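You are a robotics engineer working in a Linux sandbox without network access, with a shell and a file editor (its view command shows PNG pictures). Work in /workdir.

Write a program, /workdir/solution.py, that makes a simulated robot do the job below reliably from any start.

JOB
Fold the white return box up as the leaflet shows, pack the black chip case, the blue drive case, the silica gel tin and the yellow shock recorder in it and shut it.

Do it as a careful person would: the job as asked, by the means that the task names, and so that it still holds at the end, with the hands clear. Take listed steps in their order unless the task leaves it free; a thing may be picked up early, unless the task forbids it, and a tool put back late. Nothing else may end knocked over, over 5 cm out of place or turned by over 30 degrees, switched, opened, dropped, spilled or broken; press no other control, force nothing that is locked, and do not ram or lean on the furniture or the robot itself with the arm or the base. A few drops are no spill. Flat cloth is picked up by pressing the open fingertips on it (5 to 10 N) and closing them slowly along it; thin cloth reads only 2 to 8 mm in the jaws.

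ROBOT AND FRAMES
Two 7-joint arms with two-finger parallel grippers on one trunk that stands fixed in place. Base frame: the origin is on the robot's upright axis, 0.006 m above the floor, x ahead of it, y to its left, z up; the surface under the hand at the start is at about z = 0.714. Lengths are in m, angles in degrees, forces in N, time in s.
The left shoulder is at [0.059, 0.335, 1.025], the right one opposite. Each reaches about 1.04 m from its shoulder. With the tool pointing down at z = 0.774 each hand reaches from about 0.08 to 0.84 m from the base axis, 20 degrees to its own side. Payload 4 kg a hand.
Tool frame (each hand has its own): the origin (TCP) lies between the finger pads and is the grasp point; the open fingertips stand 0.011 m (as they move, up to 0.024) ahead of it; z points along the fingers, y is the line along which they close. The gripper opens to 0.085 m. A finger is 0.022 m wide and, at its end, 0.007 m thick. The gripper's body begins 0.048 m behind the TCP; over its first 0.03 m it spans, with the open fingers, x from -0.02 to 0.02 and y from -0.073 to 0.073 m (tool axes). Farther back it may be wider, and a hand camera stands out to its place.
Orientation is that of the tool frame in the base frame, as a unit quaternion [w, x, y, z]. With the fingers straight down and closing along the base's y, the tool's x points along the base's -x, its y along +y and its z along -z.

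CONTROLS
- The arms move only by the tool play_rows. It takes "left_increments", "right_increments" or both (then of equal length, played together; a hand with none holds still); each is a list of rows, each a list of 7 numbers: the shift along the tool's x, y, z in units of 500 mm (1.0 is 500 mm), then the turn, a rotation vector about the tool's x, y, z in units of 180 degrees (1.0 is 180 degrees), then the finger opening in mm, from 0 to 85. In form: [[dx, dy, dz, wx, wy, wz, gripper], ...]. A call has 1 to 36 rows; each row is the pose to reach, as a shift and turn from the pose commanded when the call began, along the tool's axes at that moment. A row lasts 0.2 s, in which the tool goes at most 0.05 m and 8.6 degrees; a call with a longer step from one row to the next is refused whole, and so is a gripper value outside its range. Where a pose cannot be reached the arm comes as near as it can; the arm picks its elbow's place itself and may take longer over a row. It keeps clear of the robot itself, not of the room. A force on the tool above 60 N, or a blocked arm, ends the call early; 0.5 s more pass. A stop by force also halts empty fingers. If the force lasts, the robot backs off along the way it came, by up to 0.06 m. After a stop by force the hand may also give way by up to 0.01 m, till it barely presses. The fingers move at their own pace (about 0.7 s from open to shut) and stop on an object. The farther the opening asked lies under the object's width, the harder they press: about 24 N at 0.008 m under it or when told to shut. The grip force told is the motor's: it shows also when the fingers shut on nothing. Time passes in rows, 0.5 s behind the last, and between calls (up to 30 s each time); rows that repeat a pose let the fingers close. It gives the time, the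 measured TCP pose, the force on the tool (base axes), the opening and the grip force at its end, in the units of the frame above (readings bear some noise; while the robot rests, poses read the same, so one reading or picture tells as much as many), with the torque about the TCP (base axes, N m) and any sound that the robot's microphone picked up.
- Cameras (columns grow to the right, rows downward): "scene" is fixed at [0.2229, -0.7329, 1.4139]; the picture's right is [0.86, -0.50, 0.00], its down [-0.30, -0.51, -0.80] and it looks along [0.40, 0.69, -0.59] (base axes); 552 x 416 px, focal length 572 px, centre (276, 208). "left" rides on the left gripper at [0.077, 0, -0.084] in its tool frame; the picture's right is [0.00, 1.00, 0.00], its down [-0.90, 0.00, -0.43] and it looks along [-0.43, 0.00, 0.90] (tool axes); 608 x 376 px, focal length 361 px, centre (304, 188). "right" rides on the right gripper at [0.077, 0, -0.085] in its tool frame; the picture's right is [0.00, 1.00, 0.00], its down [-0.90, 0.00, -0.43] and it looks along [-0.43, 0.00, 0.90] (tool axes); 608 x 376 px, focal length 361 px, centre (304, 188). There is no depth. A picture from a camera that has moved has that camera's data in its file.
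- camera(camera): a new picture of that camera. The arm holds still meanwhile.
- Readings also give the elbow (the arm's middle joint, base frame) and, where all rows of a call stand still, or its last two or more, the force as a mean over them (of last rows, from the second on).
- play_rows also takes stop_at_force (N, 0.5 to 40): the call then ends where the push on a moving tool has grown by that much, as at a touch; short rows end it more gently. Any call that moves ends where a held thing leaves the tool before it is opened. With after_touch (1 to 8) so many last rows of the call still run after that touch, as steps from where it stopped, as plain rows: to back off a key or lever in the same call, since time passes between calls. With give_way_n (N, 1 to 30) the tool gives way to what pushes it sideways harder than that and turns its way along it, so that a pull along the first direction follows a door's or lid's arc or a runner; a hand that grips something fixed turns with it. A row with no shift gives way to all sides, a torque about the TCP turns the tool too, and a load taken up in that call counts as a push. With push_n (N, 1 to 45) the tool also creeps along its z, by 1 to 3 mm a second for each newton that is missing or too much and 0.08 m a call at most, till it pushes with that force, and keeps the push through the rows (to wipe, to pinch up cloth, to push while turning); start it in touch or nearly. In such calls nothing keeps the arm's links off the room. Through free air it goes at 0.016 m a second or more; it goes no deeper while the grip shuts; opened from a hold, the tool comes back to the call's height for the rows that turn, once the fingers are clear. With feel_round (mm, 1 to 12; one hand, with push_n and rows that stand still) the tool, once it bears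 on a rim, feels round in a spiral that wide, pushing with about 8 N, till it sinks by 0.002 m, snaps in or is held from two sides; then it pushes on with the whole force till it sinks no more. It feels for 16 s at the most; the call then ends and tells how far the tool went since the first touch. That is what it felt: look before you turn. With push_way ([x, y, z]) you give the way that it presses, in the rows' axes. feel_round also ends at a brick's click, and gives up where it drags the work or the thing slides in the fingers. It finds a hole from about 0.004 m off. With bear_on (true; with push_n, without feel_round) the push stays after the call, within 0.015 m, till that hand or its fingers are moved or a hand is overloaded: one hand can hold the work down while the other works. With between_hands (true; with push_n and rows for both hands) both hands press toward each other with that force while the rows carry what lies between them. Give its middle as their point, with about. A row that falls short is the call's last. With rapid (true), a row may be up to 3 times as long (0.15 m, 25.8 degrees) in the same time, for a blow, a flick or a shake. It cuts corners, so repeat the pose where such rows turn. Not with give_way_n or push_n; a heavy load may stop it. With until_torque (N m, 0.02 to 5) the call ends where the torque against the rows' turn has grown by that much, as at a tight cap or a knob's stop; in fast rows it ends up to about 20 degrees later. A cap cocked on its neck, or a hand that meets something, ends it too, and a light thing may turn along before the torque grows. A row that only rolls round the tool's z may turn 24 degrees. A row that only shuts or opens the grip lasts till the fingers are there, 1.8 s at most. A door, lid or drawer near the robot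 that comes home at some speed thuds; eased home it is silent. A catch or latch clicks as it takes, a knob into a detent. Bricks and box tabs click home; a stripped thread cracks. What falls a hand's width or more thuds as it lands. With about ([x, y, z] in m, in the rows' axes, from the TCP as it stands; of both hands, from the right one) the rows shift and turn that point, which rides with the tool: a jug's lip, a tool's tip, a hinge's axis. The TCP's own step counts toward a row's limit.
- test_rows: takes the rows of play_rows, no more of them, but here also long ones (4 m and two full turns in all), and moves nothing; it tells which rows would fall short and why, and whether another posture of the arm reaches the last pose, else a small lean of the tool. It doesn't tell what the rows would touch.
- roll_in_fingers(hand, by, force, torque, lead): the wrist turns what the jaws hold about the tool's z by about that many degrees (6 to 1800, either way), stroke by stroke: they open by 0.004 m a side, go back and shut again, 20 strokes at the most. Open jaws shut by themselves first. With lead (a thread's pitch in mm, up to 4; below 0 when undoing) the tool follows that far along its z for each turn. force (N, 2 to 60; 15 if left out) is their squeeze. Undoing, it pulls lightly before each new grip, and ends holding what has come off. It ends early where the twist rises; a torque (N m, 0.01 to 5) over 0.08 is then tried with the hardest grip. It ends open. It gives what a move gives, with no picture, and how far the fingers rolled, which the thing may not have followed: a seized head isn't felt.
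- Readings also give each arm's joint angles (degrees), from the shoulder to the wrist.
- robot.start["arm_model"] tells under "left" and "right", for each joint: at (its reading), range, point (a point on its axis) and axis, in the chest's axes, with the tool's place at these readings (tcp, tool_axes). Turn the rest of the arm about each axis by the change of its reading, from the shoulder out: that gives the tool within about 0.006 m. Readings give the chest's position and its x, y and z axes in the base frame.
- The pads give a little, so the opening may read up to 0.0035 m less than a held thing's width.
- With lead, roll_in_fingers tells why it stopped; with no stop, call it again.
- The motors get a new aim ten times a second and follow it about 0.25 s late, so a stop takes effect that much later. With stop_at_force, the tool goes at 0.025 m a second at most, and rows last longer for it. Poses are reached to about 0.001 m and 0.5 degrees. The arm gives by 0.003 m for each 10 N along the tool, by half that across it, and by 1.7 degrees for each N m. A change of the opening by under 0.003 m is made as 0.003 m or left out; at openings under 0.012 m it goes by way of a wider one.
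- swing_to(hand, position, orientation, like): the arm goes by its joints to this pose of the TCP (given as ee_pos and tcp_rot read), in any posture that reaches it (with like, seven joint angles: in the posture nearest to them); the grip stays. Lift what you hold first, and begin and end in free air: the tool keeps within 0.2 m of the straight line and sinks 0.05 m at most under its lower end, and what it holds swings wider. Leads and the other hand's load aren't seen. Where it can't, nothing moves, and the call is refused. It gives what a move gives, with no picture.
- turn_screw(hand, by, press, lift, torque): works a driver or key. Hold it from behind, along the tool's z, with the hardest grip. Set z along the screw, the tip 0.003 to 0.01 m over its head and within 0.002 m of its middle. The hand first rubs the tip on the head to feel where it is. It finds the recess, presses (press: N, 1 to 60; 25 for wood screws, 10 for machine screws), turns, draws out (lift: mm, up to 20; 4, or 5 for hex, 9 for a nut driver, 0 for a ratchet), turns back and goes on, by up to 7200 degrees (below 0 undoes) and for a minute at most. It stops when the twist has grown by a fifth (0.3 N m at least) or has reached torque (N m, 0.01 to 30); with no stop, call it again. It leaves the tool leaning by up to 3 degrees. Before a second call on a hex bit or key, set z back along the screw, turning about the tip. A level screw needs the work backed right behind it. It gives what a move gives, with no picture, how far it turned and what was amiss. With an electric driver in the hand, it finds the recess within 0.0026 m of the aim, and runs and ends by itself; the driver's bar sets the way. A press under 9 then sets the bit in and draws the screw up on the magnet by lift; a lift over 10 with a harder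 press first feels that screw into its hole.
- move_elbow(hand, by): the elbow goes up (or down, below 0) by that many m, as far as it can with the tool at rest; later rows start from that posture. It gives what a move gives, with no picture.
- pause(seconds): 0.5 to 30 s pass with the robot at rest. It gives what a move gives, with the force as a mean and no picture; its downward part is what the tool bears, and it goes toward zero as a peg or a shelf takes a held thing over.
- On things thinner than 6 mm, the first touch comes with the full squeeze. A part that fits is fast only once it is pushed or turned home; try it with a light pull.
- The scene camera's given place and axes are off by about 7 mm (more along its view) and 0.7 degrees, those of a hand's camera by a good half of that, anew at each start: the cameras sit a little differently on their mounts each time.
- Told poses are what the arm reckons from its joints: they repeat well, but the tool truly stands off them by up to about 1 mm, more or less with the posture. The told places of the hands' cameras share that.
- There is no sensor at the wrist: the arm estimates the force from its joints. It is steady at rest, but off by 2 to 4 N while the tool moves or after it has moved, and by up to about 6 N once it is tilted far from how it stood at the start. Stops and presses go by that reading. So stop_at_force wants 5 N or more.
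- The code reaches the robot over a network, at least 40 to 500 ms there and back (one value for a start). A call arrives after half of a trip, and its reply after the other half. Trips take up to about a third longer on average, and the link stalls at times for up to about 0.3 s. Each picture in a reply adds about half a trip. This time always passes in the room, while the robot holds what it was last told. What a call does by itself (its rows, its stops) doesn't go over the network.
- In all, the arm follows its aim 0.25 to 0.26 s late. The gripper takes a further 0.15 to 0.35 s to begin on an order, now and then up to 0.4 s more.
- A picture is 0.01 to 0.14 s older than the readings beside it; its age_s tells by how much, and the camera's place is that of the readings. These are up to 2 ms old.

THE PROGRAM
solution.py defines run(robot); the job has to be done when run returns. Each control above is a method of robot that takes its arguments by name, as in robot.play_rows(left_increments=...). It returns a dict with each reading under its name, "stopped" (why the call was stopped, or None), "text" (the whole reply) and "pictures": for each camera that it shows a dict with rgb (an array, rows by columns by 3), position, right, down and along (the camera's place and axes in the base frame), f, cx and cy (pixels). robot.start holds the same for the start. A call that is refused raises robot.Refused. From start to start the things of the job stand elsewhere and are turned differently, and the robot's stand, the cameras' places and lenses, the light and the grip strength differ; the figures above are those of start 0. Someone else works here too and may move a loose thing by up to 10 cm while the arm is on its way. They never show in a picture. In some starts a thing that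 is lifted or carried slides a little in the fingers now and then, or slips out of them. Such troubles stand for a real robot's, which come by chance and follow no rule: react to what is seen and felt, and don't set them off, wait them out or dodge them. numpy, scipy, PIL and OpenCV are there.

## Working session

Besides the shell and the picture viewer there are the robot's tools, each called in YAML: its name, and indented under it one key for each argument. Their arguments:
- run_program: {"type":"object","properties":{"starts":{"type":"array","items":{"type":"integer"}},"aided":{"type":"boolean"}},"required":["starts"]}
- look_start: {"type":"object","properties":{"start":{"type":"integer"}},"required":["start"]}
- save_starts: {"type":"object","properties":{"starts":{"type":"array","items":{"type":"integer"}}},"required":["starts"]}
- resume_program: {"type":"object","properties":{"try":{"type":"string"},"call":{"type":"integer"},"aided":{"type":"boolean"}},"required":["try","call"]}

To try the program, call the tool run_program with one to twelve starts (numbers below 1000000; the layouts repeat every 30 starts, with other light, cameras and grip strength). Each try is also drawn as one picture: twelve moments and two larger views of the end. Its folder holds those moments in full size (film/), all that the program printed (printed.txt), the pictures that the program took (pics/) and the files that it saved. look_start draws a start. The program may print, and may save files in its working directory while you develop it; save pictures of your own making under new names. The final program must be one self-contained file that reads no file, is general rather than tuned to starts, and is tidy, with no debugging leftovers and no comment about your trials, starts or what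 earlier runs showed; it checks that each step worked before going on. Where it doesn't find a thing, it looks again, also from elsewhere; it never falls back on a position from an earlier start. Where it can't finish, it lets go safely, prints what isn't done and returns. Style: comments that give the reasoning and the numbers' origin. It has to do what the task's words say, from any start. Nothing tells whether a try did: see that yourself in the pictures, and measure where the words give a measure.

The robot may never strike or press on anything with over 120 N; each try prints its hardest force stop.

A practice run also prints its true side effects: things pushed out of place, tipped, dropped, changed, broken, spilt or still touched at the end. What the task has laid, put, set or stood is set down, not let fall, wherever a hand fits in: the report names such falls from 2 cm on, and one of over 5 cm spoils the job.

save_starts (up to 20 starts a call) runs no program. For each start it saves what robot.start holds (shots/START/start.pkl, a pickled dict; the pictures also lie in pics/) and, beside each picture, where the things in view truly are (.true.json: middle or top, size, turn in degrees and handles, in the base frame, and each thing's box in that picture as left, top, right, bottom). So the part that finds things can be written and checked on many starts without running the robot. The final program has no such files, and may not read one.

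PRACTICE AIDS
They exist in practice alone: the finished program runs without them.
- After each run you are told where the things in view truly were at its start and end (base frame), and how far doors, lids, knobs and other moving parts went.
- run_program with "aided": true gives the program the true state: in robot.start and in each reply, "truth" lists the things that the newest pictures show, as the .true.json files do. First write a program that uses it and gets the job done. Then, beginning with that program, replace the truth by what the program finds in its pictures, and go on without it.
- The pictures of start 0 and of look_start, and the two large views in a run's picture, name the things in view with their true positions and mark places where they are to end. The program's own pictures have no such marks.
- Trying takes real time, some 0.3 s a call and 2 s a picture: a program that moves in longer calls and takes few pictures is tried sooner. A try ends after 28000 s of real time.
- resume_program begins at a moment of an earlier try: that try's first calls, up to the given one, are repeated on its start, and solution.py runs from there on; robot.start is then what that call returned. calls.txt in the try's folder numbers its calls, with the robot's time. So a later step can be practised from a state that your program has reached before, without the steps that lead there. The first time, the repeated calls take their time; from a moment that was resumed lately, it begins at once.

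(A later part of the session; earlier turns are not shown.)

View /workdir/tmp/m.png

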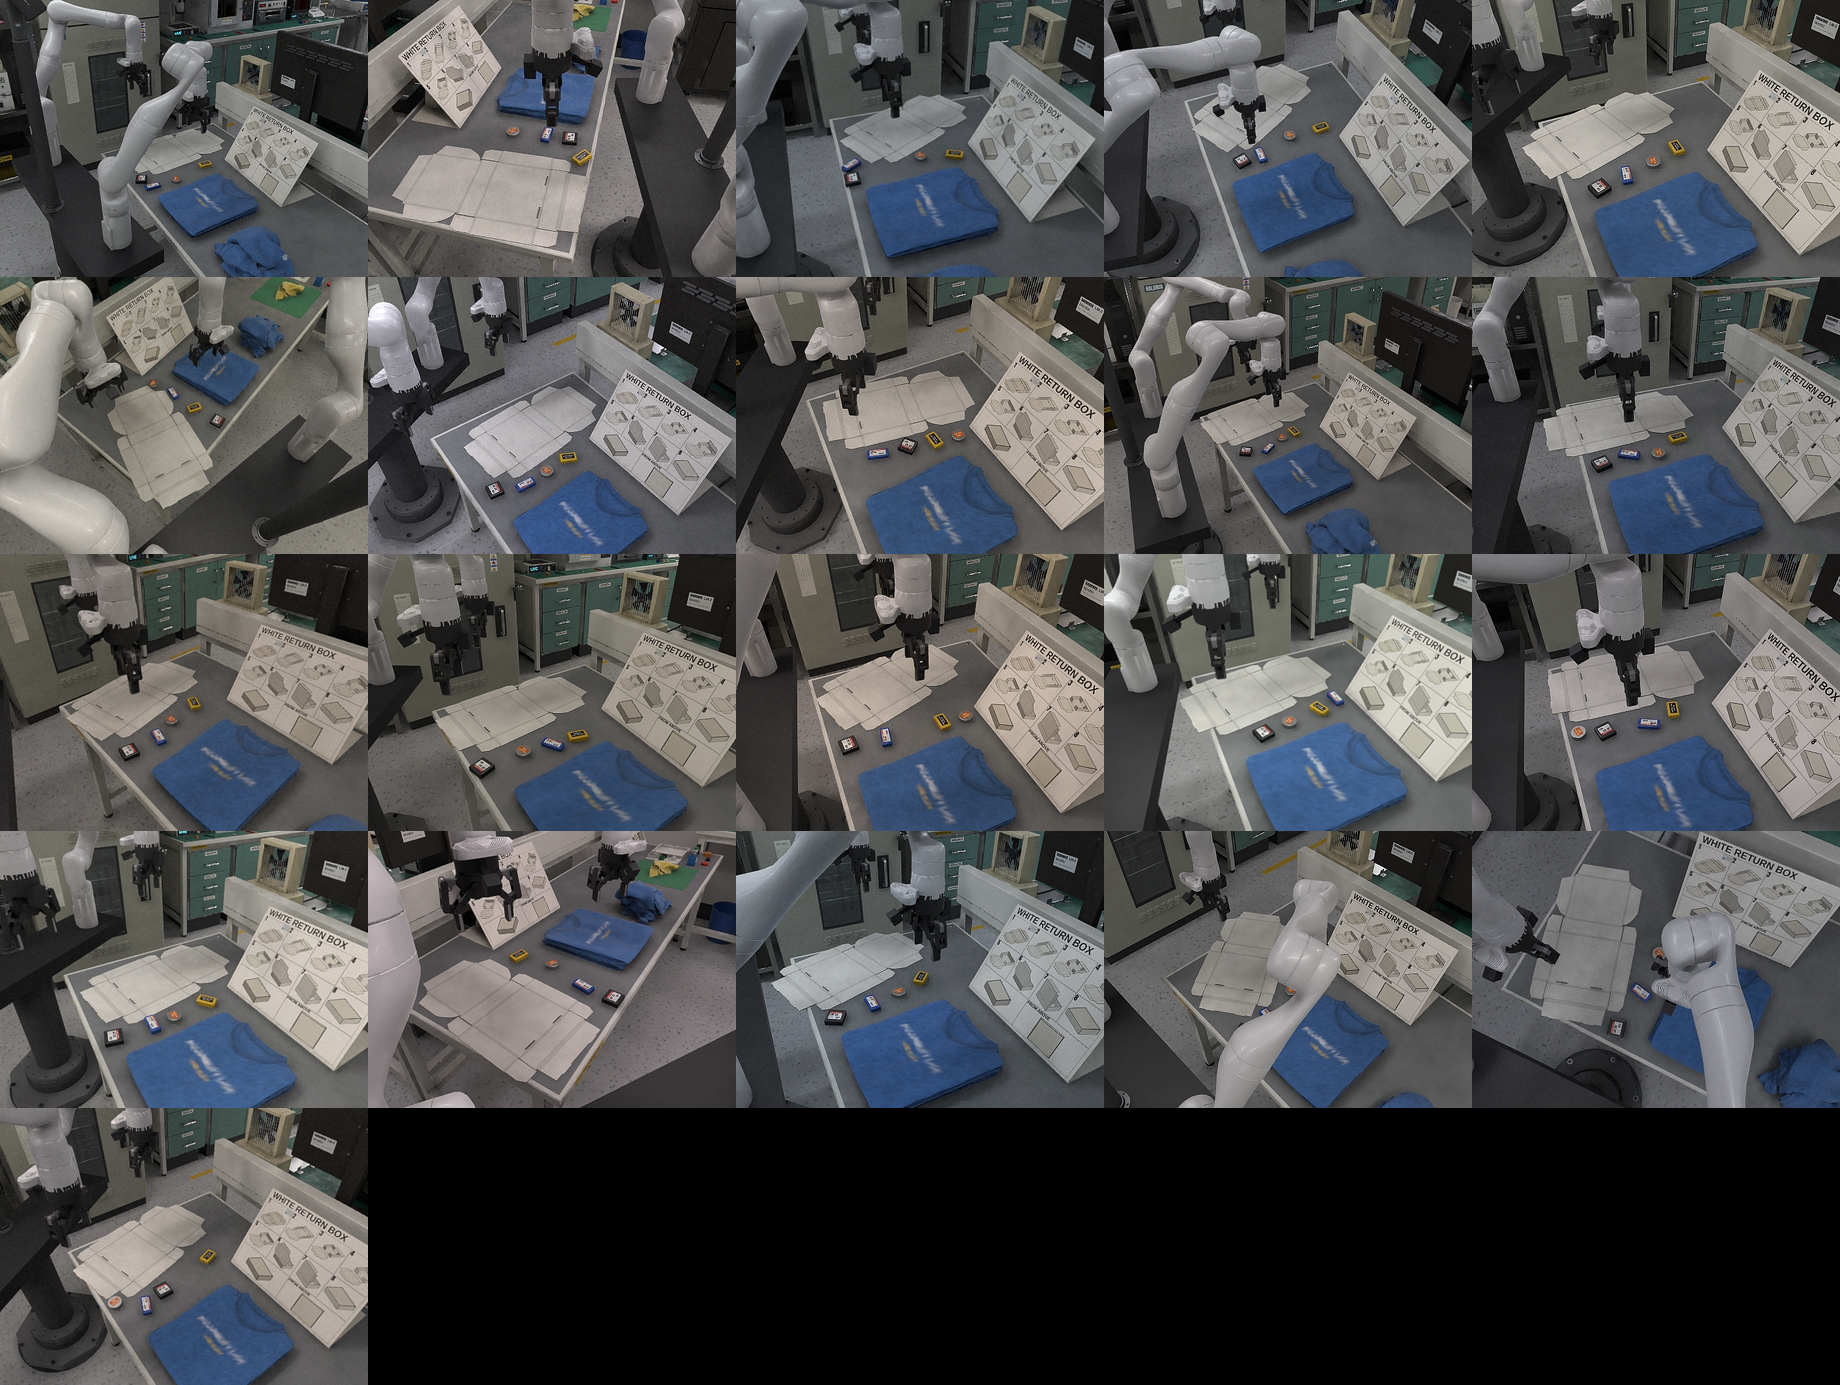

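```bash
cd /workdir; python3 -c "
import json,numpy as np,collections
D=collections.defaultdict(list)
for i in range(30):
    th={}
    for c in ['scene','left','right']:
        for t in json.load(open(f'shots/{i}/pics/000_{c}.true.json'))['things']:
            th[t['name']]=t
    t=th['white return box']
    c=np.array(t['centre'])
    if 'white return box lid' in th and 'white return box front wall' in th:
        d=np.array(th['white return box lid']['centre'])-th['white return box front wall']['centre']
        a=np.arctan2(d[1],d[0])
    else: a=np.radians(t['yaw']+90)
    R=np.array([[np.cos(a),np.sin(a),0],[-np.sin(a),np.cos(a),0],[0,0,1]])
    for n,t in th.items():
        if 'moves' in t:
            D[n].append(np.r_[R@(t['centre']-c)*1000,R@(t['pivot']-c)*1000,R@t['axis'],t['shut_open'],t['now'],R@(t['handles'][0]-c)*1000 if 'handles' in t else [0,0,0]])
        elif n in('white return box inside',): D[n].append(R@(t['top']-c)*1000)
    print(i,round(np.degrees(a)),[ (n[:6],np.round(R@(t['centre']-c)*1000)[:2].tolist()) for n,t in th.items() if 'white' not in n])
np.set_printoptions(precision=1,suppress=True,linewidth=200)
for n in D: print(n,len(D[n]),np.mean(D[n],0))
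"
```

```text
0 20 [('black ', [-263.0, -59.0]), ('blue d', [-163.0, -139.0]), ('silica', [-80.0, -189.0]), ('yellow', [18.0, -222.0]), ('folded', [-166.0, -391.0])]
1 14 [('black ', [-192.0, -160.0]), ('blue d', [-87.0, -189.0]), ('silica', [168.0, -157.0]), ('yellow', [84.0, -188.0]), ('folded', [-27.0, -412.0])]
2 -18 [('black ', [-76.0, -212.0]), ('blue d', [14.0, -203.0]), ('silica', [130.0, -193.0]), ('yellow', [195.0, -184.0]), ('folded', [130.0, -413.0])]
3 -10 [('black ', [-116.0, -287.0]), ('blue d', [-35.0, -232.0]), ('silica', [46.0, -204.0]), ('yellow', [216.0, -208.0]), ('folded', [107.0, -464.0])]
4 -5 [('black ', [-125.0, -227.0]), ('blue d', [-16.0, -225.0]), ('silica', [137.0, -212.0]), ('yellow', [220.0, -207.0]), ('folded', [28.0, -473.0])]
5 55 [('black ', [-142.0, -204.0]), ('blue d', [-15.0, -213.0]), ('silica', [83.0, -285.0]), ('yellow', [212.0, -199.0])]
6 -9 [('black ', [-219.0, -142.0]), ('blue d', [128.0, -194.0]), ('silica', [-107.0, -232.0]), ('yellow', [8.0, -211.0]), ('folded', [-14.0, -446.0]), ('return', [321.0, -403.0])]
7 2 [('black ', [-194.0, -194.0]), ('blue d', [-85.0, -207.0]), ('silica', [51.0, -204.0]), ('yellow', [157.0, -210.0]), ('folded', [-23.0, -431.0]), ('return', [320.0, -424.0])]
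8 5 [('black ', [-297.0, 8.0]), ('blue d', [-218.0, -162.0]), ('silica', [-56.0, -198.0]), ('yellow', [38.0, -210.0]), ('folded', [-145.0, -403.0])]
9 -2 [('black ', [-213.0, -153.0]), ('blue d', [-200.0, -228.0]), ('silica', [-86.0, -245.0]), ('yellow', [101.0, -219.0]), ('folded', [-55.0, -466.0])]
10 -11 [('black ', [-124.0, -246.0]), ('blue d', [-43.0, -249.0]), ('silica', [73.0, -240.0]), ('yellow', [-175.0, -165.0]), ('folded', [23.0, -473.0])]
11 26 [('black ', [-296.0, -124.0]), ('blue d', [-254.0, -63.0]), ('silica', [-50.0, -196.0]), ('yellow', [43.0, -275.0]), ('folded', [-194.0, -412.0])]
12 40 [('black ', [-192.0, -169.0]), ('blue d', [-131.0, -204.0]), ('silica', [9.0, -230.0]), ('yellow', [117.0, -300.0]), ('folded', [-188.0, -422.0])]
13 61 [('black ', [-105.0, -230.0]), ('blue d', [-14.0, -240.0]), ('silica', [81.0, -253.0]), ('yellow', [183.0, -252.0])]
14 -10 [('black ', [17.0, -264.0]), ('blue d', [240.0, -167.0]), ('silica', [333.0, -109.0]), ('yellow', [122.0, -210.0]), ('folded', [283.0, -392.0])]
15 66 [('black ', [-223.0, -140.0]), ('blue d', [-133.0, -193.0]), ('silica', [-42.0, -201.0]), ('yellow', [55.0, -208.0])]
16 21 [('black ', [51.0, -196.0]), ('blue d', [-49.0, -198.0]), ('silica', [224.0, -208.0]), ('yellow', [141.0, -202.0]), ('folded', [76.0, -458.0])]
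17 12 [('black ', [-111.0, -218.0]), ('blue d', [-18.0, -256.0]), ('silica', [75.0, -229.0]), ('yellow', [147.0, -223.0])]
18 11 [('black ', [-48.0, -223.0]), ('blue d', [43.0, -212.0]), ('silica', [133.0, -243.0]), ('yellow', [224.0, -191.0]), ('folded', [139.0, -455.0])]
19 25 [('black ', [-177.0, -205.0]), ('blue d', [-75.0, -234.0]), ('silica', [13.0, -216.0]), ('yellow', [138.0, -221.0])]
20 39 [('black ', [-176.0, -205.0]), ('blue d', [37.0, -250.0]), ('silica', [-51.0, -222.0]), ('yellow', [123.0, -267.0])]
21 25 [('black ', [-218.0, -160.0]), ('blue d', [-115.0, -208.0]), ('silica', [132.0, -310.0]), ('yellow', [59.0, -277.0]), ('folded', [-115.0, -459.0])]
22 24 [('black ', [-33.0, -214.0]), ('blue d', [255.0, -207.0]), ('silica', [58.0, -217.0]), ('yellow', [176.0, -220.0]), ('folded', [20.0, -448.0])]
23 2 [('black ', [-44.0, -217.0]), ('blue d', [92.0, -229.0]), ('silica', [-123.0, -203.0]), ('yellow', [182.0, -194.0]), ('folded', [104.0, -475.0])]
24 67 [('black ', [-207.0, -167.0]), ('blue d', [-93.0, -191.0]), ('silica', [-24.0, -206.0]), ('yellow', [101.0, -215.0])]
25 25 [('black ', [-162.0, -219.0]), ('blue d', [-61.0, -210.0]), ('silica', [83.0, -241.0]), ('yellow', [204.0, -208.0]), ('folded', [77.0, -473.0])]
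26 17 [('black ', [-134.0, -203.0]), ('blue d', [-19.0, -223.0]), ('silica', [73.0, -239.0]), ('yellow', [177.0, -232.0]), ('folded', [-28.0, -472.0])]
27 33 [('black ', [-260.0, -91.0]), ('blue d', [-182.0, -154.0]), ('silica', [-59.0, -212.0]), ('yellow', [16.0, -252.0]), ('folded', [-247.0, -376.0])]
28 15 [('black ', [-192.0, -145.0]), ('blue d', [-70.0, -199.0]), ('silica', [63.0, -235.0]), ('yellow', [136.0, -263.0]), ('folded', [-77.0, -429.0])]
29 66 [('black ', [-46.0, -213.0]), ('blue d', [-124.0, -215.0]), ('silica', [-187.0, -134.0]), ('yellow', [175.0, -230.0])]
white return box inside 30 [1.8 0.  1.5]
white return box left side 30 [ -0.  127.2   0.   -0.  101.6   0.    1.    0.    0.   90.    0.    0.    0.    0.    0. ]
white return box back wall 26 [112.2   0.    0.   86.6  -0.    0.    0.   -1.    0.   90.    0.    0.    0.    0.    0. ]
white return box left back ear 27 [111.9 126.9   0.   83.3 127.8   0.    0.   -1.    0.   90.    0.    0.  133.8 116.8   0. ]
white return box right front ear 18 [-112.3 -127.1    0.   -83.2 -127.7    0.    -0.     1.     0.    90.     0.     0.  -135.2 -122.8    0. ]
white return box front wall 22 [-112.3    0.1    0.   -86.6    0.3    0.     0.     1.     0.    90.     0.     0.     0.     0.     0. ]
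white return box left front ear 21 [-112.4  127.2    0.   -83.1  127.9    0.     0.     1.     0.    90.     0.     0.  -135.1  117.     0. ]
white return box right side 18 [   0.2 -127.3    0.     0.2 -101.6    0.    -1.    -0.     0.    90.     0.     0.     0.     0.     0. ]
white return box lid 17 [219.2   0.2   0.  137.5   0.    0.    0.   -1.    0.   90.    0.    0.    0.    0.    0. ]
white return box left lid wing 20 [222.6 116.6   0.  219.4  96.8   0.    1.   -0.    0.   90.    0.    0.  234.4 131.8   0. ]
white return box wall top 18 [-141.1    0.2    0.  -137.6    0.1    0.     0.     1.     0.    90.     0.     0.     0.     0.     0. ]
white return box right back ear 14 [ 112.  -126.8    0.    83.4 -127.6    0.     0.    -1.     0.    90.     0.     0.   133.9 -122.6    0. ]
white return box inner wall 15 [-169.6   -0.1    0.  -144.5   -0.1    0.     0.     1.     0.    90.     0.     0.  -186.6    0.1    0. ]
white return box right lid wing 7 [ 222.8 -116.2    0.   219.5  -96.6    0.    -1.    -0.     0.    90.     0.     0.   234.9 -131.5    0. ]
white return box lid flap 4 [321.7  -0.4   0.  300.8  -0.4   0.   -0.   -1.    0.   90.    0.    0.  335.3   0.    0. ]
```

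```bash
cd /workdir; mkdir -p dev; cat > dev/lib0.py <<'EOF'
import numpy as np, json, pickle
from scipy.spatial.transform import Rotation as Rot, Slerp
np.set_printoptions(precision=4, suppress=True, linewidth=200)
HANDS=('left','right')
def q2R(q): return Rot.from_quat([q[1],q[2],q[3],q[0]]).as_matrix()
def R2q(R):
    q=Rot.from_matrix(R).as_quat(); return [float(q[3]),float(q[0]),float(q[1]),float(q[2])]
def unit(v):
    v=np.array(v,float); return v/np.linalg.norm(v)
def frame(z,y):
    z=unit(z); y=np.array(y,float); y=unit(y-z*(y@z)); return np.c_[np.cross(y,z),y,z]
def rot(ax,deg): return Rot.from_rotvec(unit(ax)*np.radians(deg)).as_matrix()
class Arms:
    def __init__(s,robot):
        s.r=robot; s.last=robot.start
        s.p={};s.R={};s.g={}
        for h in HANDS:
            s.sync(h); s.g[h]=float(np.clip(s.last[h+'_gripper_width']*1000,0,85))
    def sync(s,h):
        s.p[h]=np.array(s.last[h+'_ee_pos']); s.R[h]=q2R(s.last[h+'_tcp_rot'])
    def line(s,h,p,R=None,g=None,step=0.04,turn=7.5):
        p0,R0=s.p[h],s.R[h]; R=R0 if R is None else R; g=s.g[h] if g is None else g
        p=np.array(p,float)
        rv=Rot.from_matrix(R0.T@R).as_rotvec()
        n=int(max(1,np.ceil(np.linalg.norm(p-p0)/step),np.ceil(np.degrees(np.linalg.norm(rv))/turn)))
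        return [(p0+(p-p0)*k/n,R0@Rot.from_rotvec(rv*k/n).as_matrix(),g) for k in range(1,n+1)]
    def play(s,paths,**kw):
        n=max(len(v) for v in paths.values())
        paths={h:v+[v[-1]]*(n-len(v)) for h,v in paths.items()}
        for i in range(0,n,36):
            a={}
            for h,v in paths.items():
                a[h+'_increments']=[[*map(float,s.R[h].T@(p-s.p[h])/0.5),*map(float,Rot.from_matrix(s.R[h].T@R).as_rotvec()/np.pi),float(g)] for p,R,g in v[i:i+36]]
            s.last=s.r.play_rows(**a,**kw)
            for h,v in paths.items():
                s.p[h],s.R[h],s.g[h]=v[i:i+36][-1]
                if s.last['stopped']: s.sync(h)
            if s.last['stopped']:
                print('stopped',s.last['stopped']); break
        return s.last
    def go(s,h,p,R=None,g=None,step=0.04,**kw):
        return s.play({h:s.line(h,p,R,g,step)},**kw)
EOF
cat > dev/e1.py <<'EOF'
def campose(c,along,right):
    along=unit(along); right=unit(np.array(right)-along*(along@np.array(right))); down=np.cross(along,right)
    M=np.array([[0,1,0],[-.902,0,-.4317],[-.4317,0,.902]])
    R=np.c_[right,down,along]@M
    return np.array(c)-R@[0.077,0,-0.085],R
def run(robot):
    A=Arms(robot)
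    print(robot.start.keys())
    c=np.array([0.807,-0.439,0.843]); Rz=rot([0,0,1],-6)
    n=Rz@unit([-0.265,0,0.193]); up=Rz@unit([0.193,0,0.265]); lf=Rz@[0,1,0]
    for dy,du,d in[(0,0.0,0.36),(0.11,0.05,0.2),(-0.11,0.05,0.2),(-0.11,-0.03,0.2),(0.11,-0.03,0.2)]:
        p,R=campose(c+dy*lf+du*up+d*n+0.04*up,-n,lf)
        r=A.go('right',p,R); print(p,r['right_ee_pos'])
        r=robot.camera(camera='right')
    print(r['text'])
    A.go('right',[0.45,-0.35,1.0],frame([0,0,-1],[0,1,0]))
    for x,z in[(0.55,0.45),(0.35,0.25),(0.5,0.25),(0.65,0.25),(0.8,0.25)]:
        p,R=campose([x,-0.026,0.712+z],[0,0,-1],[0,1,0])
        r=A.go('left',p,R); print(p,r['left_ee_pos']); print(r['pictures'].keys())
        r=robot.camera(camera='left')
    print(A.last['text'])
    print(r['truth'])
EOF
cat dev/lib0.py dev/e1.py > solution.py
```

```text
(no output)
```

run_program:
  starts: [7]
  aided: true

```text
start 7: the program ran to its end; ended at 21 s after 21 calls; force stops 0; side effects: none; picture: runs/003_start7/film.png
truly, at the start (base frame, m): white return box middle [0.472, -0.026, 0.712], turned -88.0 degrees; black chip case middle [0.285, -0.227, 0.719], turned 82.0 degrees; white return box inside top [0.474, -0.026, 0.713], turned -88.0 degrees; blue drive case middle [0.394, -0.236, 0.719], turned -150.0 degrees; silica gel tin middle [0.53, -0.228, 0.719], turned -90.0 degrees; yellow shock recorder middle [0.636, -0.23, 0.719], turned 154.0 degrees; folded blue t-shirt middle [0.446, -0.462, 0.74], turned -92.0 degrees; folded blue t-shirt middle [0.464, -0.458, 0.719], turned -95.0 degrees; white return box front wall middle [0.36, -0.03, 0.712], turned to -0.0 degrees (shut 90.0, open 0.0); white return box wall top middle [0.331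, -0.031, 0.712], turned to -0.0 degrees (shut 90.0, open 0.0); white return box inner wall middle [0.302, -0.032, 0.712], turned to -0.0 degrees (shut 90.0, open 0.0); white return box left front ear middle [0.355, 0.097, 0.712], turned to -0.0 degrees (shut 90.0, open 0.0); white return box left side middle [0.467, 0.101, 0.712], turned to 0.0 degrees (shut 90.0, open 0.0); white return box right front ear middle [0.364, -0.157, 0.712], turned to -0.0 degrees (shut 90.0, open 0.0); return box leaflet middle [0.807, -0.439, 0.843], turned -96.0 degrees; white return box right side middle [0.476, -0.153, 0.712], turned to 0.0 degrees (shut 90.0, open 0.0)
truly, at the end (base frame, m): white return box middle [0.472, -0.026, 0.712], turned -88.0 degrees; black chip case middle [0.285, -0.227, 0.719], turned 82.0 degrees; white return box inside top [0.474, -0.026, 0.713], turned -88.0 degrees; blue drive case middle [0.394, -0.236, 0.719], turned -150.0 degrees; silica gel tin middle [0.53, -0.228, 0.719], turned -90.0 degrees; yellow shock recorder middle [0.636, -0.23, 0.719], turned 154.0 degrees; white return box back wall middle [0.584, -0.022, 0.712], turned to -0.0 degrees (shut 90.0, open 0.0); white return box lid middle [0.691, -0.019, 0.712], turned to 0.0 degrees (shut 90.0, open 0.0); white return box left back ear middle [0.579, 0.105, 0.712], turned to 0.0 degrees (shut 90.0, open 0.0); white return box right back ear middle [0.588, -0.149, 0.712], turned to 0.0 degrees (shut 90.0, open 0.0); white return box left lid wing middle [0.69, 0.098, 0.712], turned to 0.0 degrees (shut 90.0, open 0.0); white return box right lid wing middle [0.699, -0.135, 0.712], turned to 0.0 degrees (shut 90.0, open 0.0); white return box left side middle [0.467, 0.101, 0.712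], turned to 0.0 degrees (shut 90.0, open 0.0); white return box right side middle [0.476, -0.153, 0.712], turned to 0.0 degrees (shut 90.0, open 0.0); white return box lid flap middle [0.794, -0.015, 0.712], turned to 0.0 degrees (shut 90.0, open 0.0); white return box front wall middle [0.36, -0.03, 0.712], turned to -0.0 degrees (shut 90.0, open 0.0)
truly, parts that move: white return box front wall turns from 90 (shut) to 0 (open) degrees: -0 at the start, -0 to -0 on the way, -0 at the end; white return box wall top turns from 90 (shut) to 0 (open) degrees: -0 at the start, -0 to -0 on the way, -0 at the end; white return box inner wall turns from 90 (shut) to 0 (open) degrees: -0 at the start, -0 to -0 on the way, -0 at the end; white return box left front ear turns from 90 (shut) to 0 (open) degrees: -0 at the start, -0 to -0 on the way, -0 at the end; white return box left side turns from 90 (shut) to 0 (open) degrees: 0 at the start, 0 to 0 on the way, 0 at the end; white return box right front ear turns from 90 (shut) to 0 (open) degrees: -0 at the start, -0 to -0 on the way, -0 at the end; white return box right side turns from 90 (shut) to 0 (open) degrees: 0 at the start, 0 to 0 on the way, 0 at the end; white return box back wall turns from 90 (shut) to 0 (open) degrees: -0 at the start, -0 to -0 on the way, -0 at the end
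re': [0.394, -0.236, 0.719], 'size': [0.068, 0.032, 0.017], 'yaw': -150.0, 'tilt': 0, 'foot_top_z': [0.71, 0.727]}, {'name': 'silica gel tin', 'centre': [0.53, -0.228, 0.719], 'size': [0.046, 0.045, 0.017], 'yaw': -90.0, 'tilt': 0, 'foot_top_z': [0.71, 0.727]}, {'name': 'yellow shock recorder', 'centre': [0.636, -0.23, 0.719], 'size': [0.06, 0.036, 0.018], 'yaw': 154.0, 'tilt': 0, 'foot_top_z': [0.71, 0.728]}, {'name': 'white return box back wall', 'centre': [0.584, -0.022, 0.712], 'moves': 'turns', 'axis': [0.04, -1.0, 0.0], 'pivot': [0.558, -0.023, 0.712], 'now': -0.0, 'shut_open': [90.0, 0.0]}, {'name': 'white return box lid', 'centre': [0.691, -0.019, 0.712], 'moves': 'turns', 'axis': [0.04, -1.0, 0.0], 'pivot': [0.609, -0.021, 0.712], 'now': 0.0, 'shut_open': [90.0, 0.0]}, {'name': 'white return box left back ear', 'centre': [0.579, 0.105, 0.712], 'handles': [[0.601, 0.095, 0.712]], 'moves': 'turns', 'axis': [0.04, -1.0, 0.0], 'pivot': [0.551, 0.104, 0.712], 'now': 0.0, 'shut_open': [90.0, 0.0]}, {'name': 'white return box right back ear', 'centre': [0.588, -0.149, 0.712], 'handles': [[0.61, -0.144, 0.712]], 'moves': 'turns', 'axis': [0.04, -1.0, 0.0], 'pivot': [0.56, -0.151, 0.712], 'now': 0.0, 'shut_open': [90.0, 0.0]}, {'name': 'white return box left lid wing', 'centre': [0.69, 0.098, 0.712], 'handles': [[0.701, 0.114, 0.712]], 'moves': 'turns', 'axis': [1.0, 0.04, 0.0], 'pivot': [0.688, 0.078, 0.712], 'now': 0.0, 'shut_open': [90.0, 0.0]}, {'name': 'white return box right lid wing', 'centre': [0.699, -0.135, 0.712], 'handles': [[0.711, -0.15, 0.712]], 'moves': 'turns', 'axis': [-1.0, -0.04, 0.0], 'pivot': [0.695, -0.115, 0.712], 'now': 0.0, 'shut_open': [90.0, 0.0]}, {'name': 'white return box left side', 'centre': [0.467, 0.101, 0.712], 'moves': 'turns', 'axis':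 [1.0, 0.04, 0.0], 'pivot': [0.468, 0.075, 0.712], 'now': 0.0, 'shut_open': [90.0, 0.0]}, {'name': 'white return box right side', 'centre': [0.476, -0.153, 0.712], 'moves': 'turns', 'axis': [-1.0, -0.04, 0.0], 'pivot': [0.476, -0.128, 0.712], 'now': 0.0, 'shut_open': [90.0, 0.0]}, {'name': 'white return box lid flap', 'centre': [0.794, -0.015, 0.712], 'handles': [[0.807, -0.014, 0.712]], 'moves': 'turns', 'axis': [0.04, -1.0, 0.0], 'pivot': [0.772, -0.016, 0.712], 'now': 0.0, 'shut_open': [90.0, 0.0]}, {'name': 'white return box front wall', 'centre': [0.36, -0.03, 0.712], 'moves': 'turns', 'axis': [-0.04, 1.0, 0.0], 'pivot': [0.385, -0.029, 0.712], 'now': -0.0, 'shut_open': [90.0, 0.0]}]
```

```bash
cd /workdir; ls -R runs/003_start7; cut -c1-300 runs/003_start7/printed.txt; cat runs/003_start7/calls.txt | cut -c1-200; cat > dev/mont.py <<'EOF'
import sys
from PIL import Image
# usage: mont.py cols scale files...
c=int(sys.argv[1]); s=float(sys.argv[2]); fs=sys.argv[3:]
ims=[Image.open(f).convert('RGB') for f in fs]
w=int(max(i.width for i in ims)*s); h=int(max(i.height for i in ims)*s)
im=Image.new('RGB',(w*c,h*((len(ims)+c-1)//c)))
for k,i in enumerate(ims): im.paste(i.resize((int(i.width*s),int(i.height*s)),Image.LANCZOS),(w*(k%c),h*(k//c)))
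im.save('/workdir/tmp/m.png')
EOF
python3 dev/mont.py 2 1.5 $(ls runs/003_start7/pics/*right.png | tail -5)
```

```text
runs/003_start7:
calls.txt
film
film.png
pics
printed.txt
solution.py

runs/003_start7/film:
00_0s.png
01_0s.png
02_5s.png
03_5s.png
04_5s.png
05_12s.png
06_12s.png
07_18s.png
08_18s.png
09_18s.png
10_21s.png
11_21s.png

runs/003_start7/pics:
000_left.json
000_left.png
000_right.json
000_right.png
000_scene.json
000_scene.png
002_right.json
002_right.png
004_right.json
004_right.png
007_right.json
007_right.png
009_right.json
009_right.png
011_right.json
011_right.png
015_left.json
015_left.png
017_left.json
017_left.png
020_left.json
020_left.png
022_left.json
022_left.png
024_left.json
024_left.png
dict_keys(['stopped', 'text', 't', 'left_ee_pos', 'left_tcp_rot', 'left_wrist_force', 'left_torque', 'left_gripper_width', 'left_finger_force', 'left_joint angles', 'left_elbow', 'right_ee_pos', 'right_tcp_rot', 'right_wrist_force', 'right_torque', 'right_gripper_width', 'right_finger_force', 'right
[ 0.6486 -0.4223  1.049 ] [0.648, -0.4232, 1.049]
[ 0.8179 -0.3295  0.9953] [0.8181, -0.3297, 0.994]
[ 0.795  -0.5483  0.9953] [0.7944, -0.5478, 0.9946]
[ 0.7481 -0.5434  0.9306] [0.7474, -0.543, 0.9309]
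[ 0.7711 -0.3246  0.9306] [0.7714, -0.3262, 0.9314]
taken
[ 0.5828 -0.026   1.0521] [0.5222, -0.0204, 1.0309]
dict_keys([])
[ 0.3828 -0.026   0.8521] [0.3497, -0.0203, 0.8068]
dict_keys([])
[ 0.5328 -0.026   0.8521] [0.4985, -0.0203, 0.8267]
dict_keys([])
[ 0.6828 -0.026   0.8521] [0.6019, -0.0203, 0.84]
dict_keys([])
[ 0.8328 -0.026   0.8521] [0.6029, -0.0204, 0.8399]
dict_keys([])
t: 21.0
left_ee_pos: [0.6029, -0.0204, 0.8399]
left_tcp_rot: [-0.154, -0.002, 0.988, -0.001]
left_wrist_force: [0.8, -0.8, -0.3]
left_torque: [-0.05, 0.08, -0.17]
left_gripper_width: 0.0853
left_finger_force: 0.0
left_joint angles: [28.6, 81.1, -12.5, 1.1, 3.2, 113.1, 148.5]
left_elbow: [0.428, 0.1361, 1.0911]
left hand out of reach, approached as far as the arm can: row 1 (row 1: joint 4 at its end (1 is at the shoulder); short by 0.037 m and 0.0 degrees)
right_ee_pos: [0.4501, -0.3503, 1.0003]
right_tcp_rot: [0.001, 0.001, 1.0, 0.001]
right_wrist_force: [-0.3, 0.3, -1.3]
right_torque: [0.16, -0.07, -0.03]
right_gripper_width: 0.0853
right_finger_force: 0.0
right_joint angles: [44.3, 21.7, 65.4, 100.7, -20.9, 71.1, -153.6]
right_elbow: [0.1811, -0.224, 1.4141]
left joints allow a turn about the tool's z of: [20.0, -320.0]
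chest position: [-0.0, 0.0001, 1.0247]
chest axes: [[1.0, 0.0, 0.0], [0.0, 1.0, 0.0], [0.0, 0.0, 1.0]]
[{'name': 'white return box', 'centre': [0.472, -0.026, 0.712], 'size': [0.203, 0.173, 0.003], 'yaw': -88.0, 'tilt': 0, 'foot_top_z': [0.71, 0.713]}, {'name': 'black chip case', 'centre': [0.285, -0.227, 0.719], 'size': [0.051, 0.051, 0.017], 'yaw': 82.0, 'tilt': 0, 'foot_top_z': [0.71, 0.727]}, {'n
1 1.4 s play_rows
2 1.4 s camera
3 3.3 s play_rows
4 3.4 s camera
5 5.2 s play_rows
6 5.2 s camera
7 6.4 s play_rows
8 6.5 s camera
9 9.1 s play_rows
10 9.1 s camera
11 12.3 s play_rows
12 14.4 s play_rows
13 14.5 s camera
14 16.8 s play_rows
15 16.9 s camera
16 18.3 s play_rows
17 18.4 s camera
18 20.0 s play_rows
19 20.1 s camera
20 21.0 s play_rows
21 21.1 s camera
```

View /workdir/tmp/m.png

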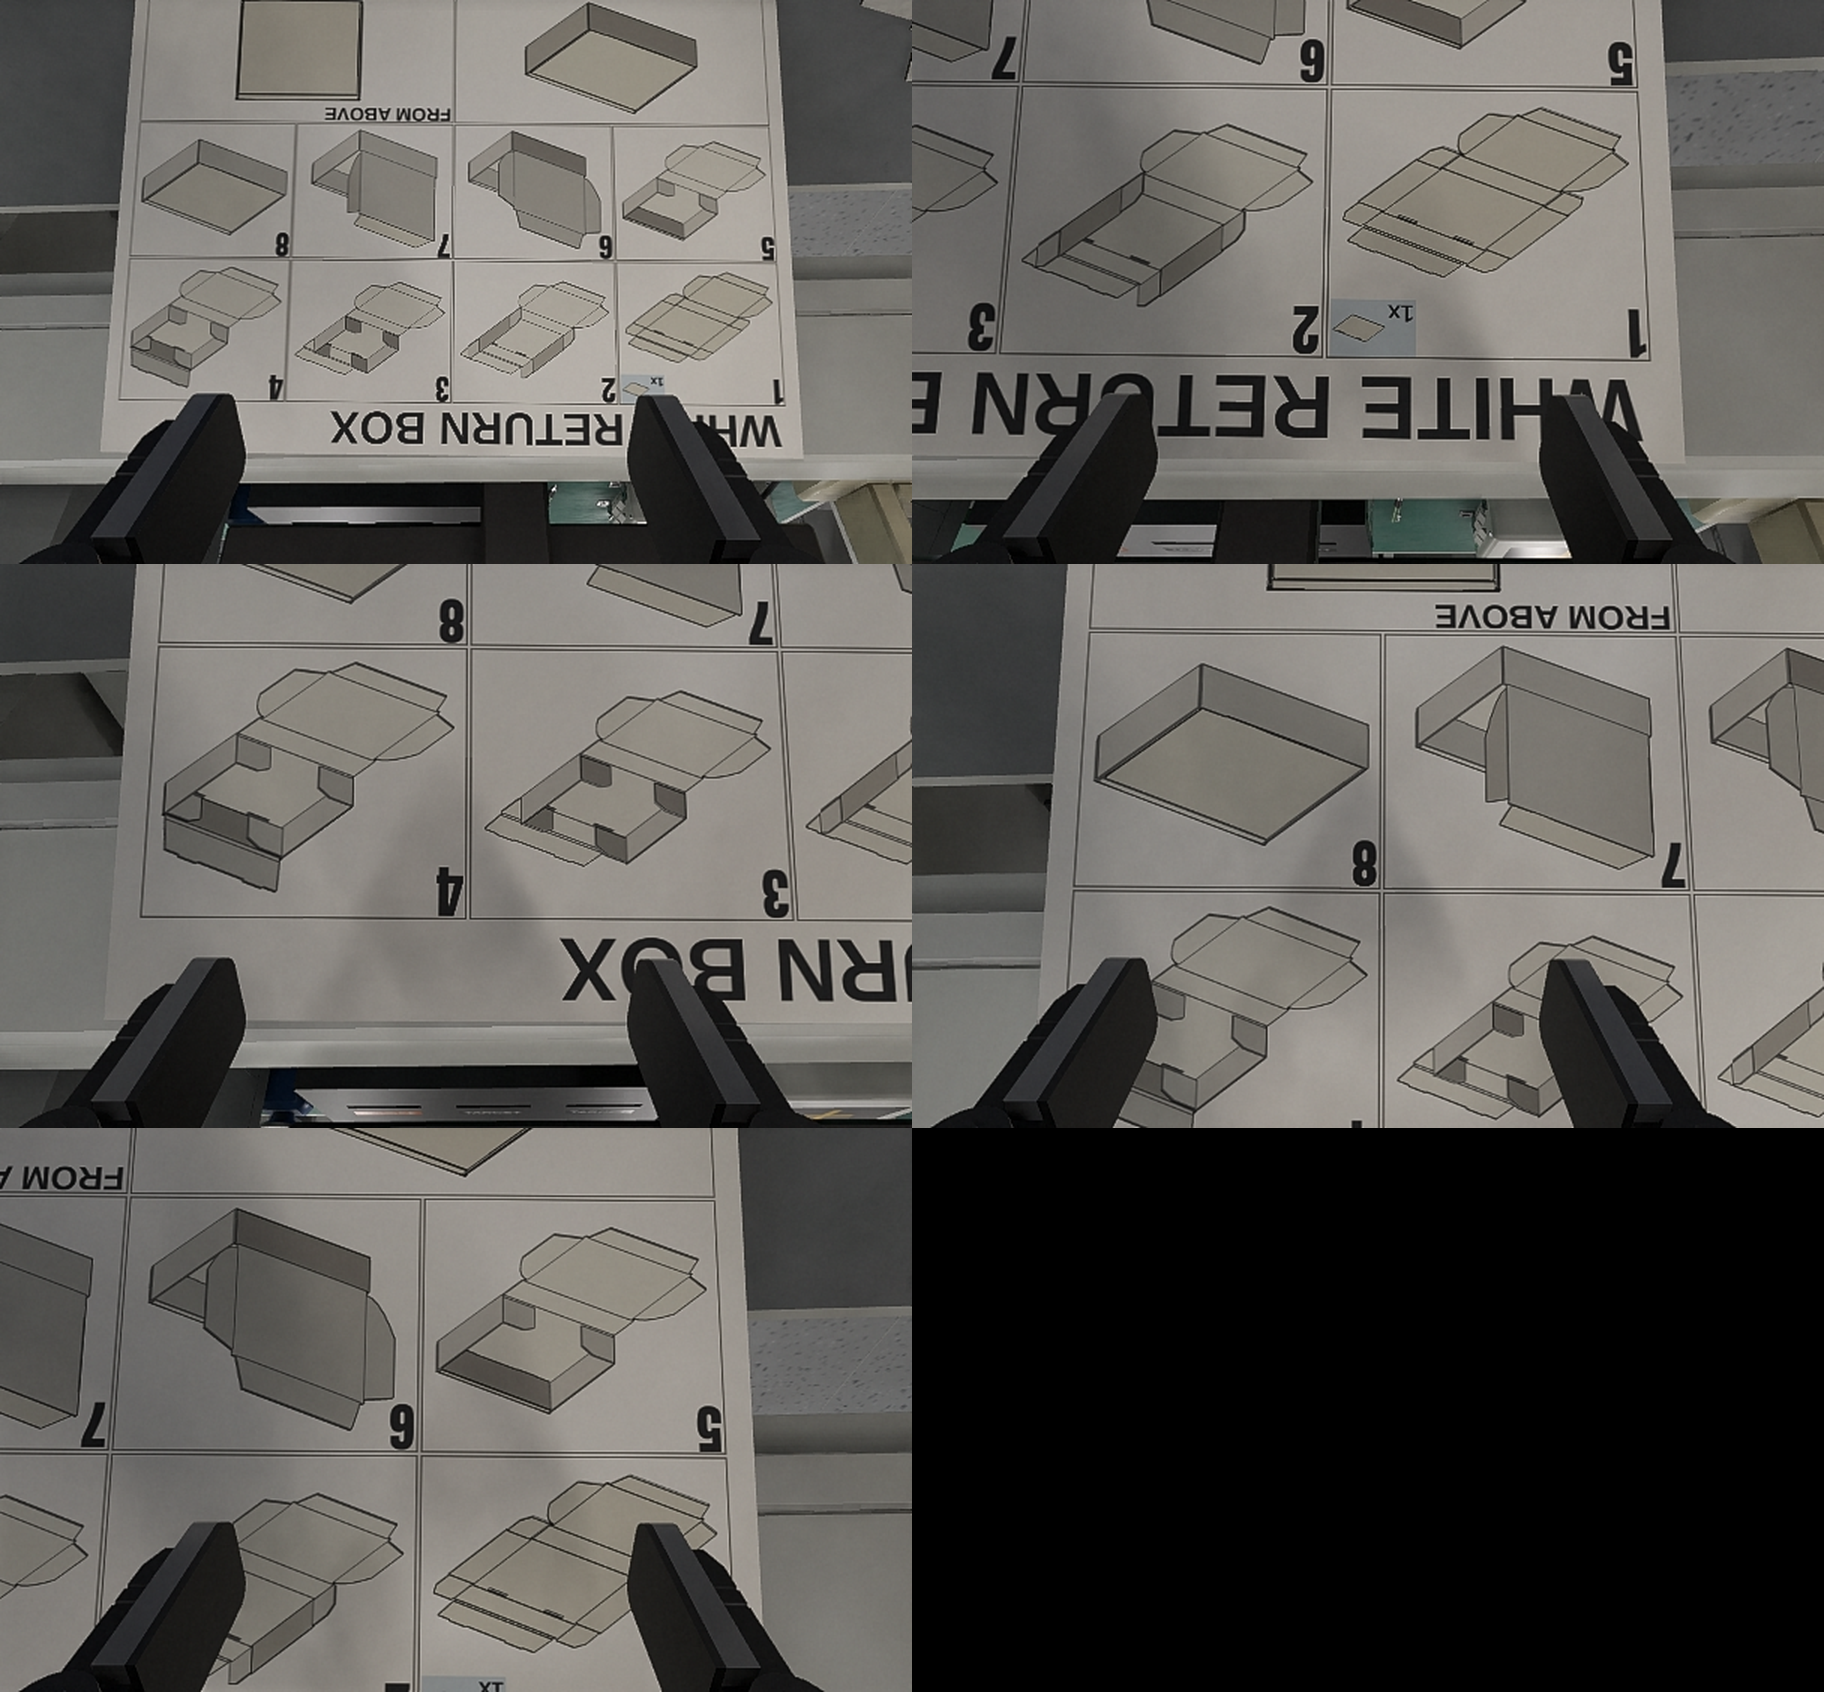

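```bash
cd /workdir; cat > dev/ortho.py <<'EOF'
import numpy as np, json, cv2
def load(f):
    c=json.load(open(f.replace('.png','.json'))); c['rgb']=cv2.imread(f)[:,:,::-1].copy(); return c
def ortho(c,o,a,xr,yr,res):
    xs=np.arange(xr[0],xr[1],res); ys=np.arange(yr[1],yr[0],-res)
    X,Y=np.meshgrid(xs,ys)
    P=np.stack([o[0]+X*np.cos(a)-Y*np.sin(a),o[1]+X*np.sin(a)+Y*np.cos(a),0*X+o[2]],-1)-c['position']
    d=P@c['along']
    u=c['cx']+c['f']*(P@c['right'])/d; v=c['cy']+c['f']*(P@c['down'])/d
    return cv2.remap(c['rgb'],u.astype('f')-.5,v.astype('f')-.5,cv2.INTER_CUBIC)
EOF
python3 -c "
import sys; sys.path.insert(0,'dev')
from ortho import *
ims=[]
for n in ['015','020']:
    c=load(f'runs/003_start7/pics/{n}_left.png')
    im=ortho(c,[0.472,-0.026,0.7135],np.radians(2),(-.25,.4),(-.18,.18),0.0004)
    im=np.clip(im*1.5,0,255).astype('uint8')
    for x in range(-200,400,50):
        u=int((x+250)/0.4); cv2.line(im,(u,0),(u,15),(255,0,0)); cv2.putText(im,str(x),(u,30),0,0.5,(255,0,0))
    ims.append(im)
cv2.imwrite('tmp/m.png',np.vstack(ims)[:,:,::-1])
"
```

```text
(no output)
```

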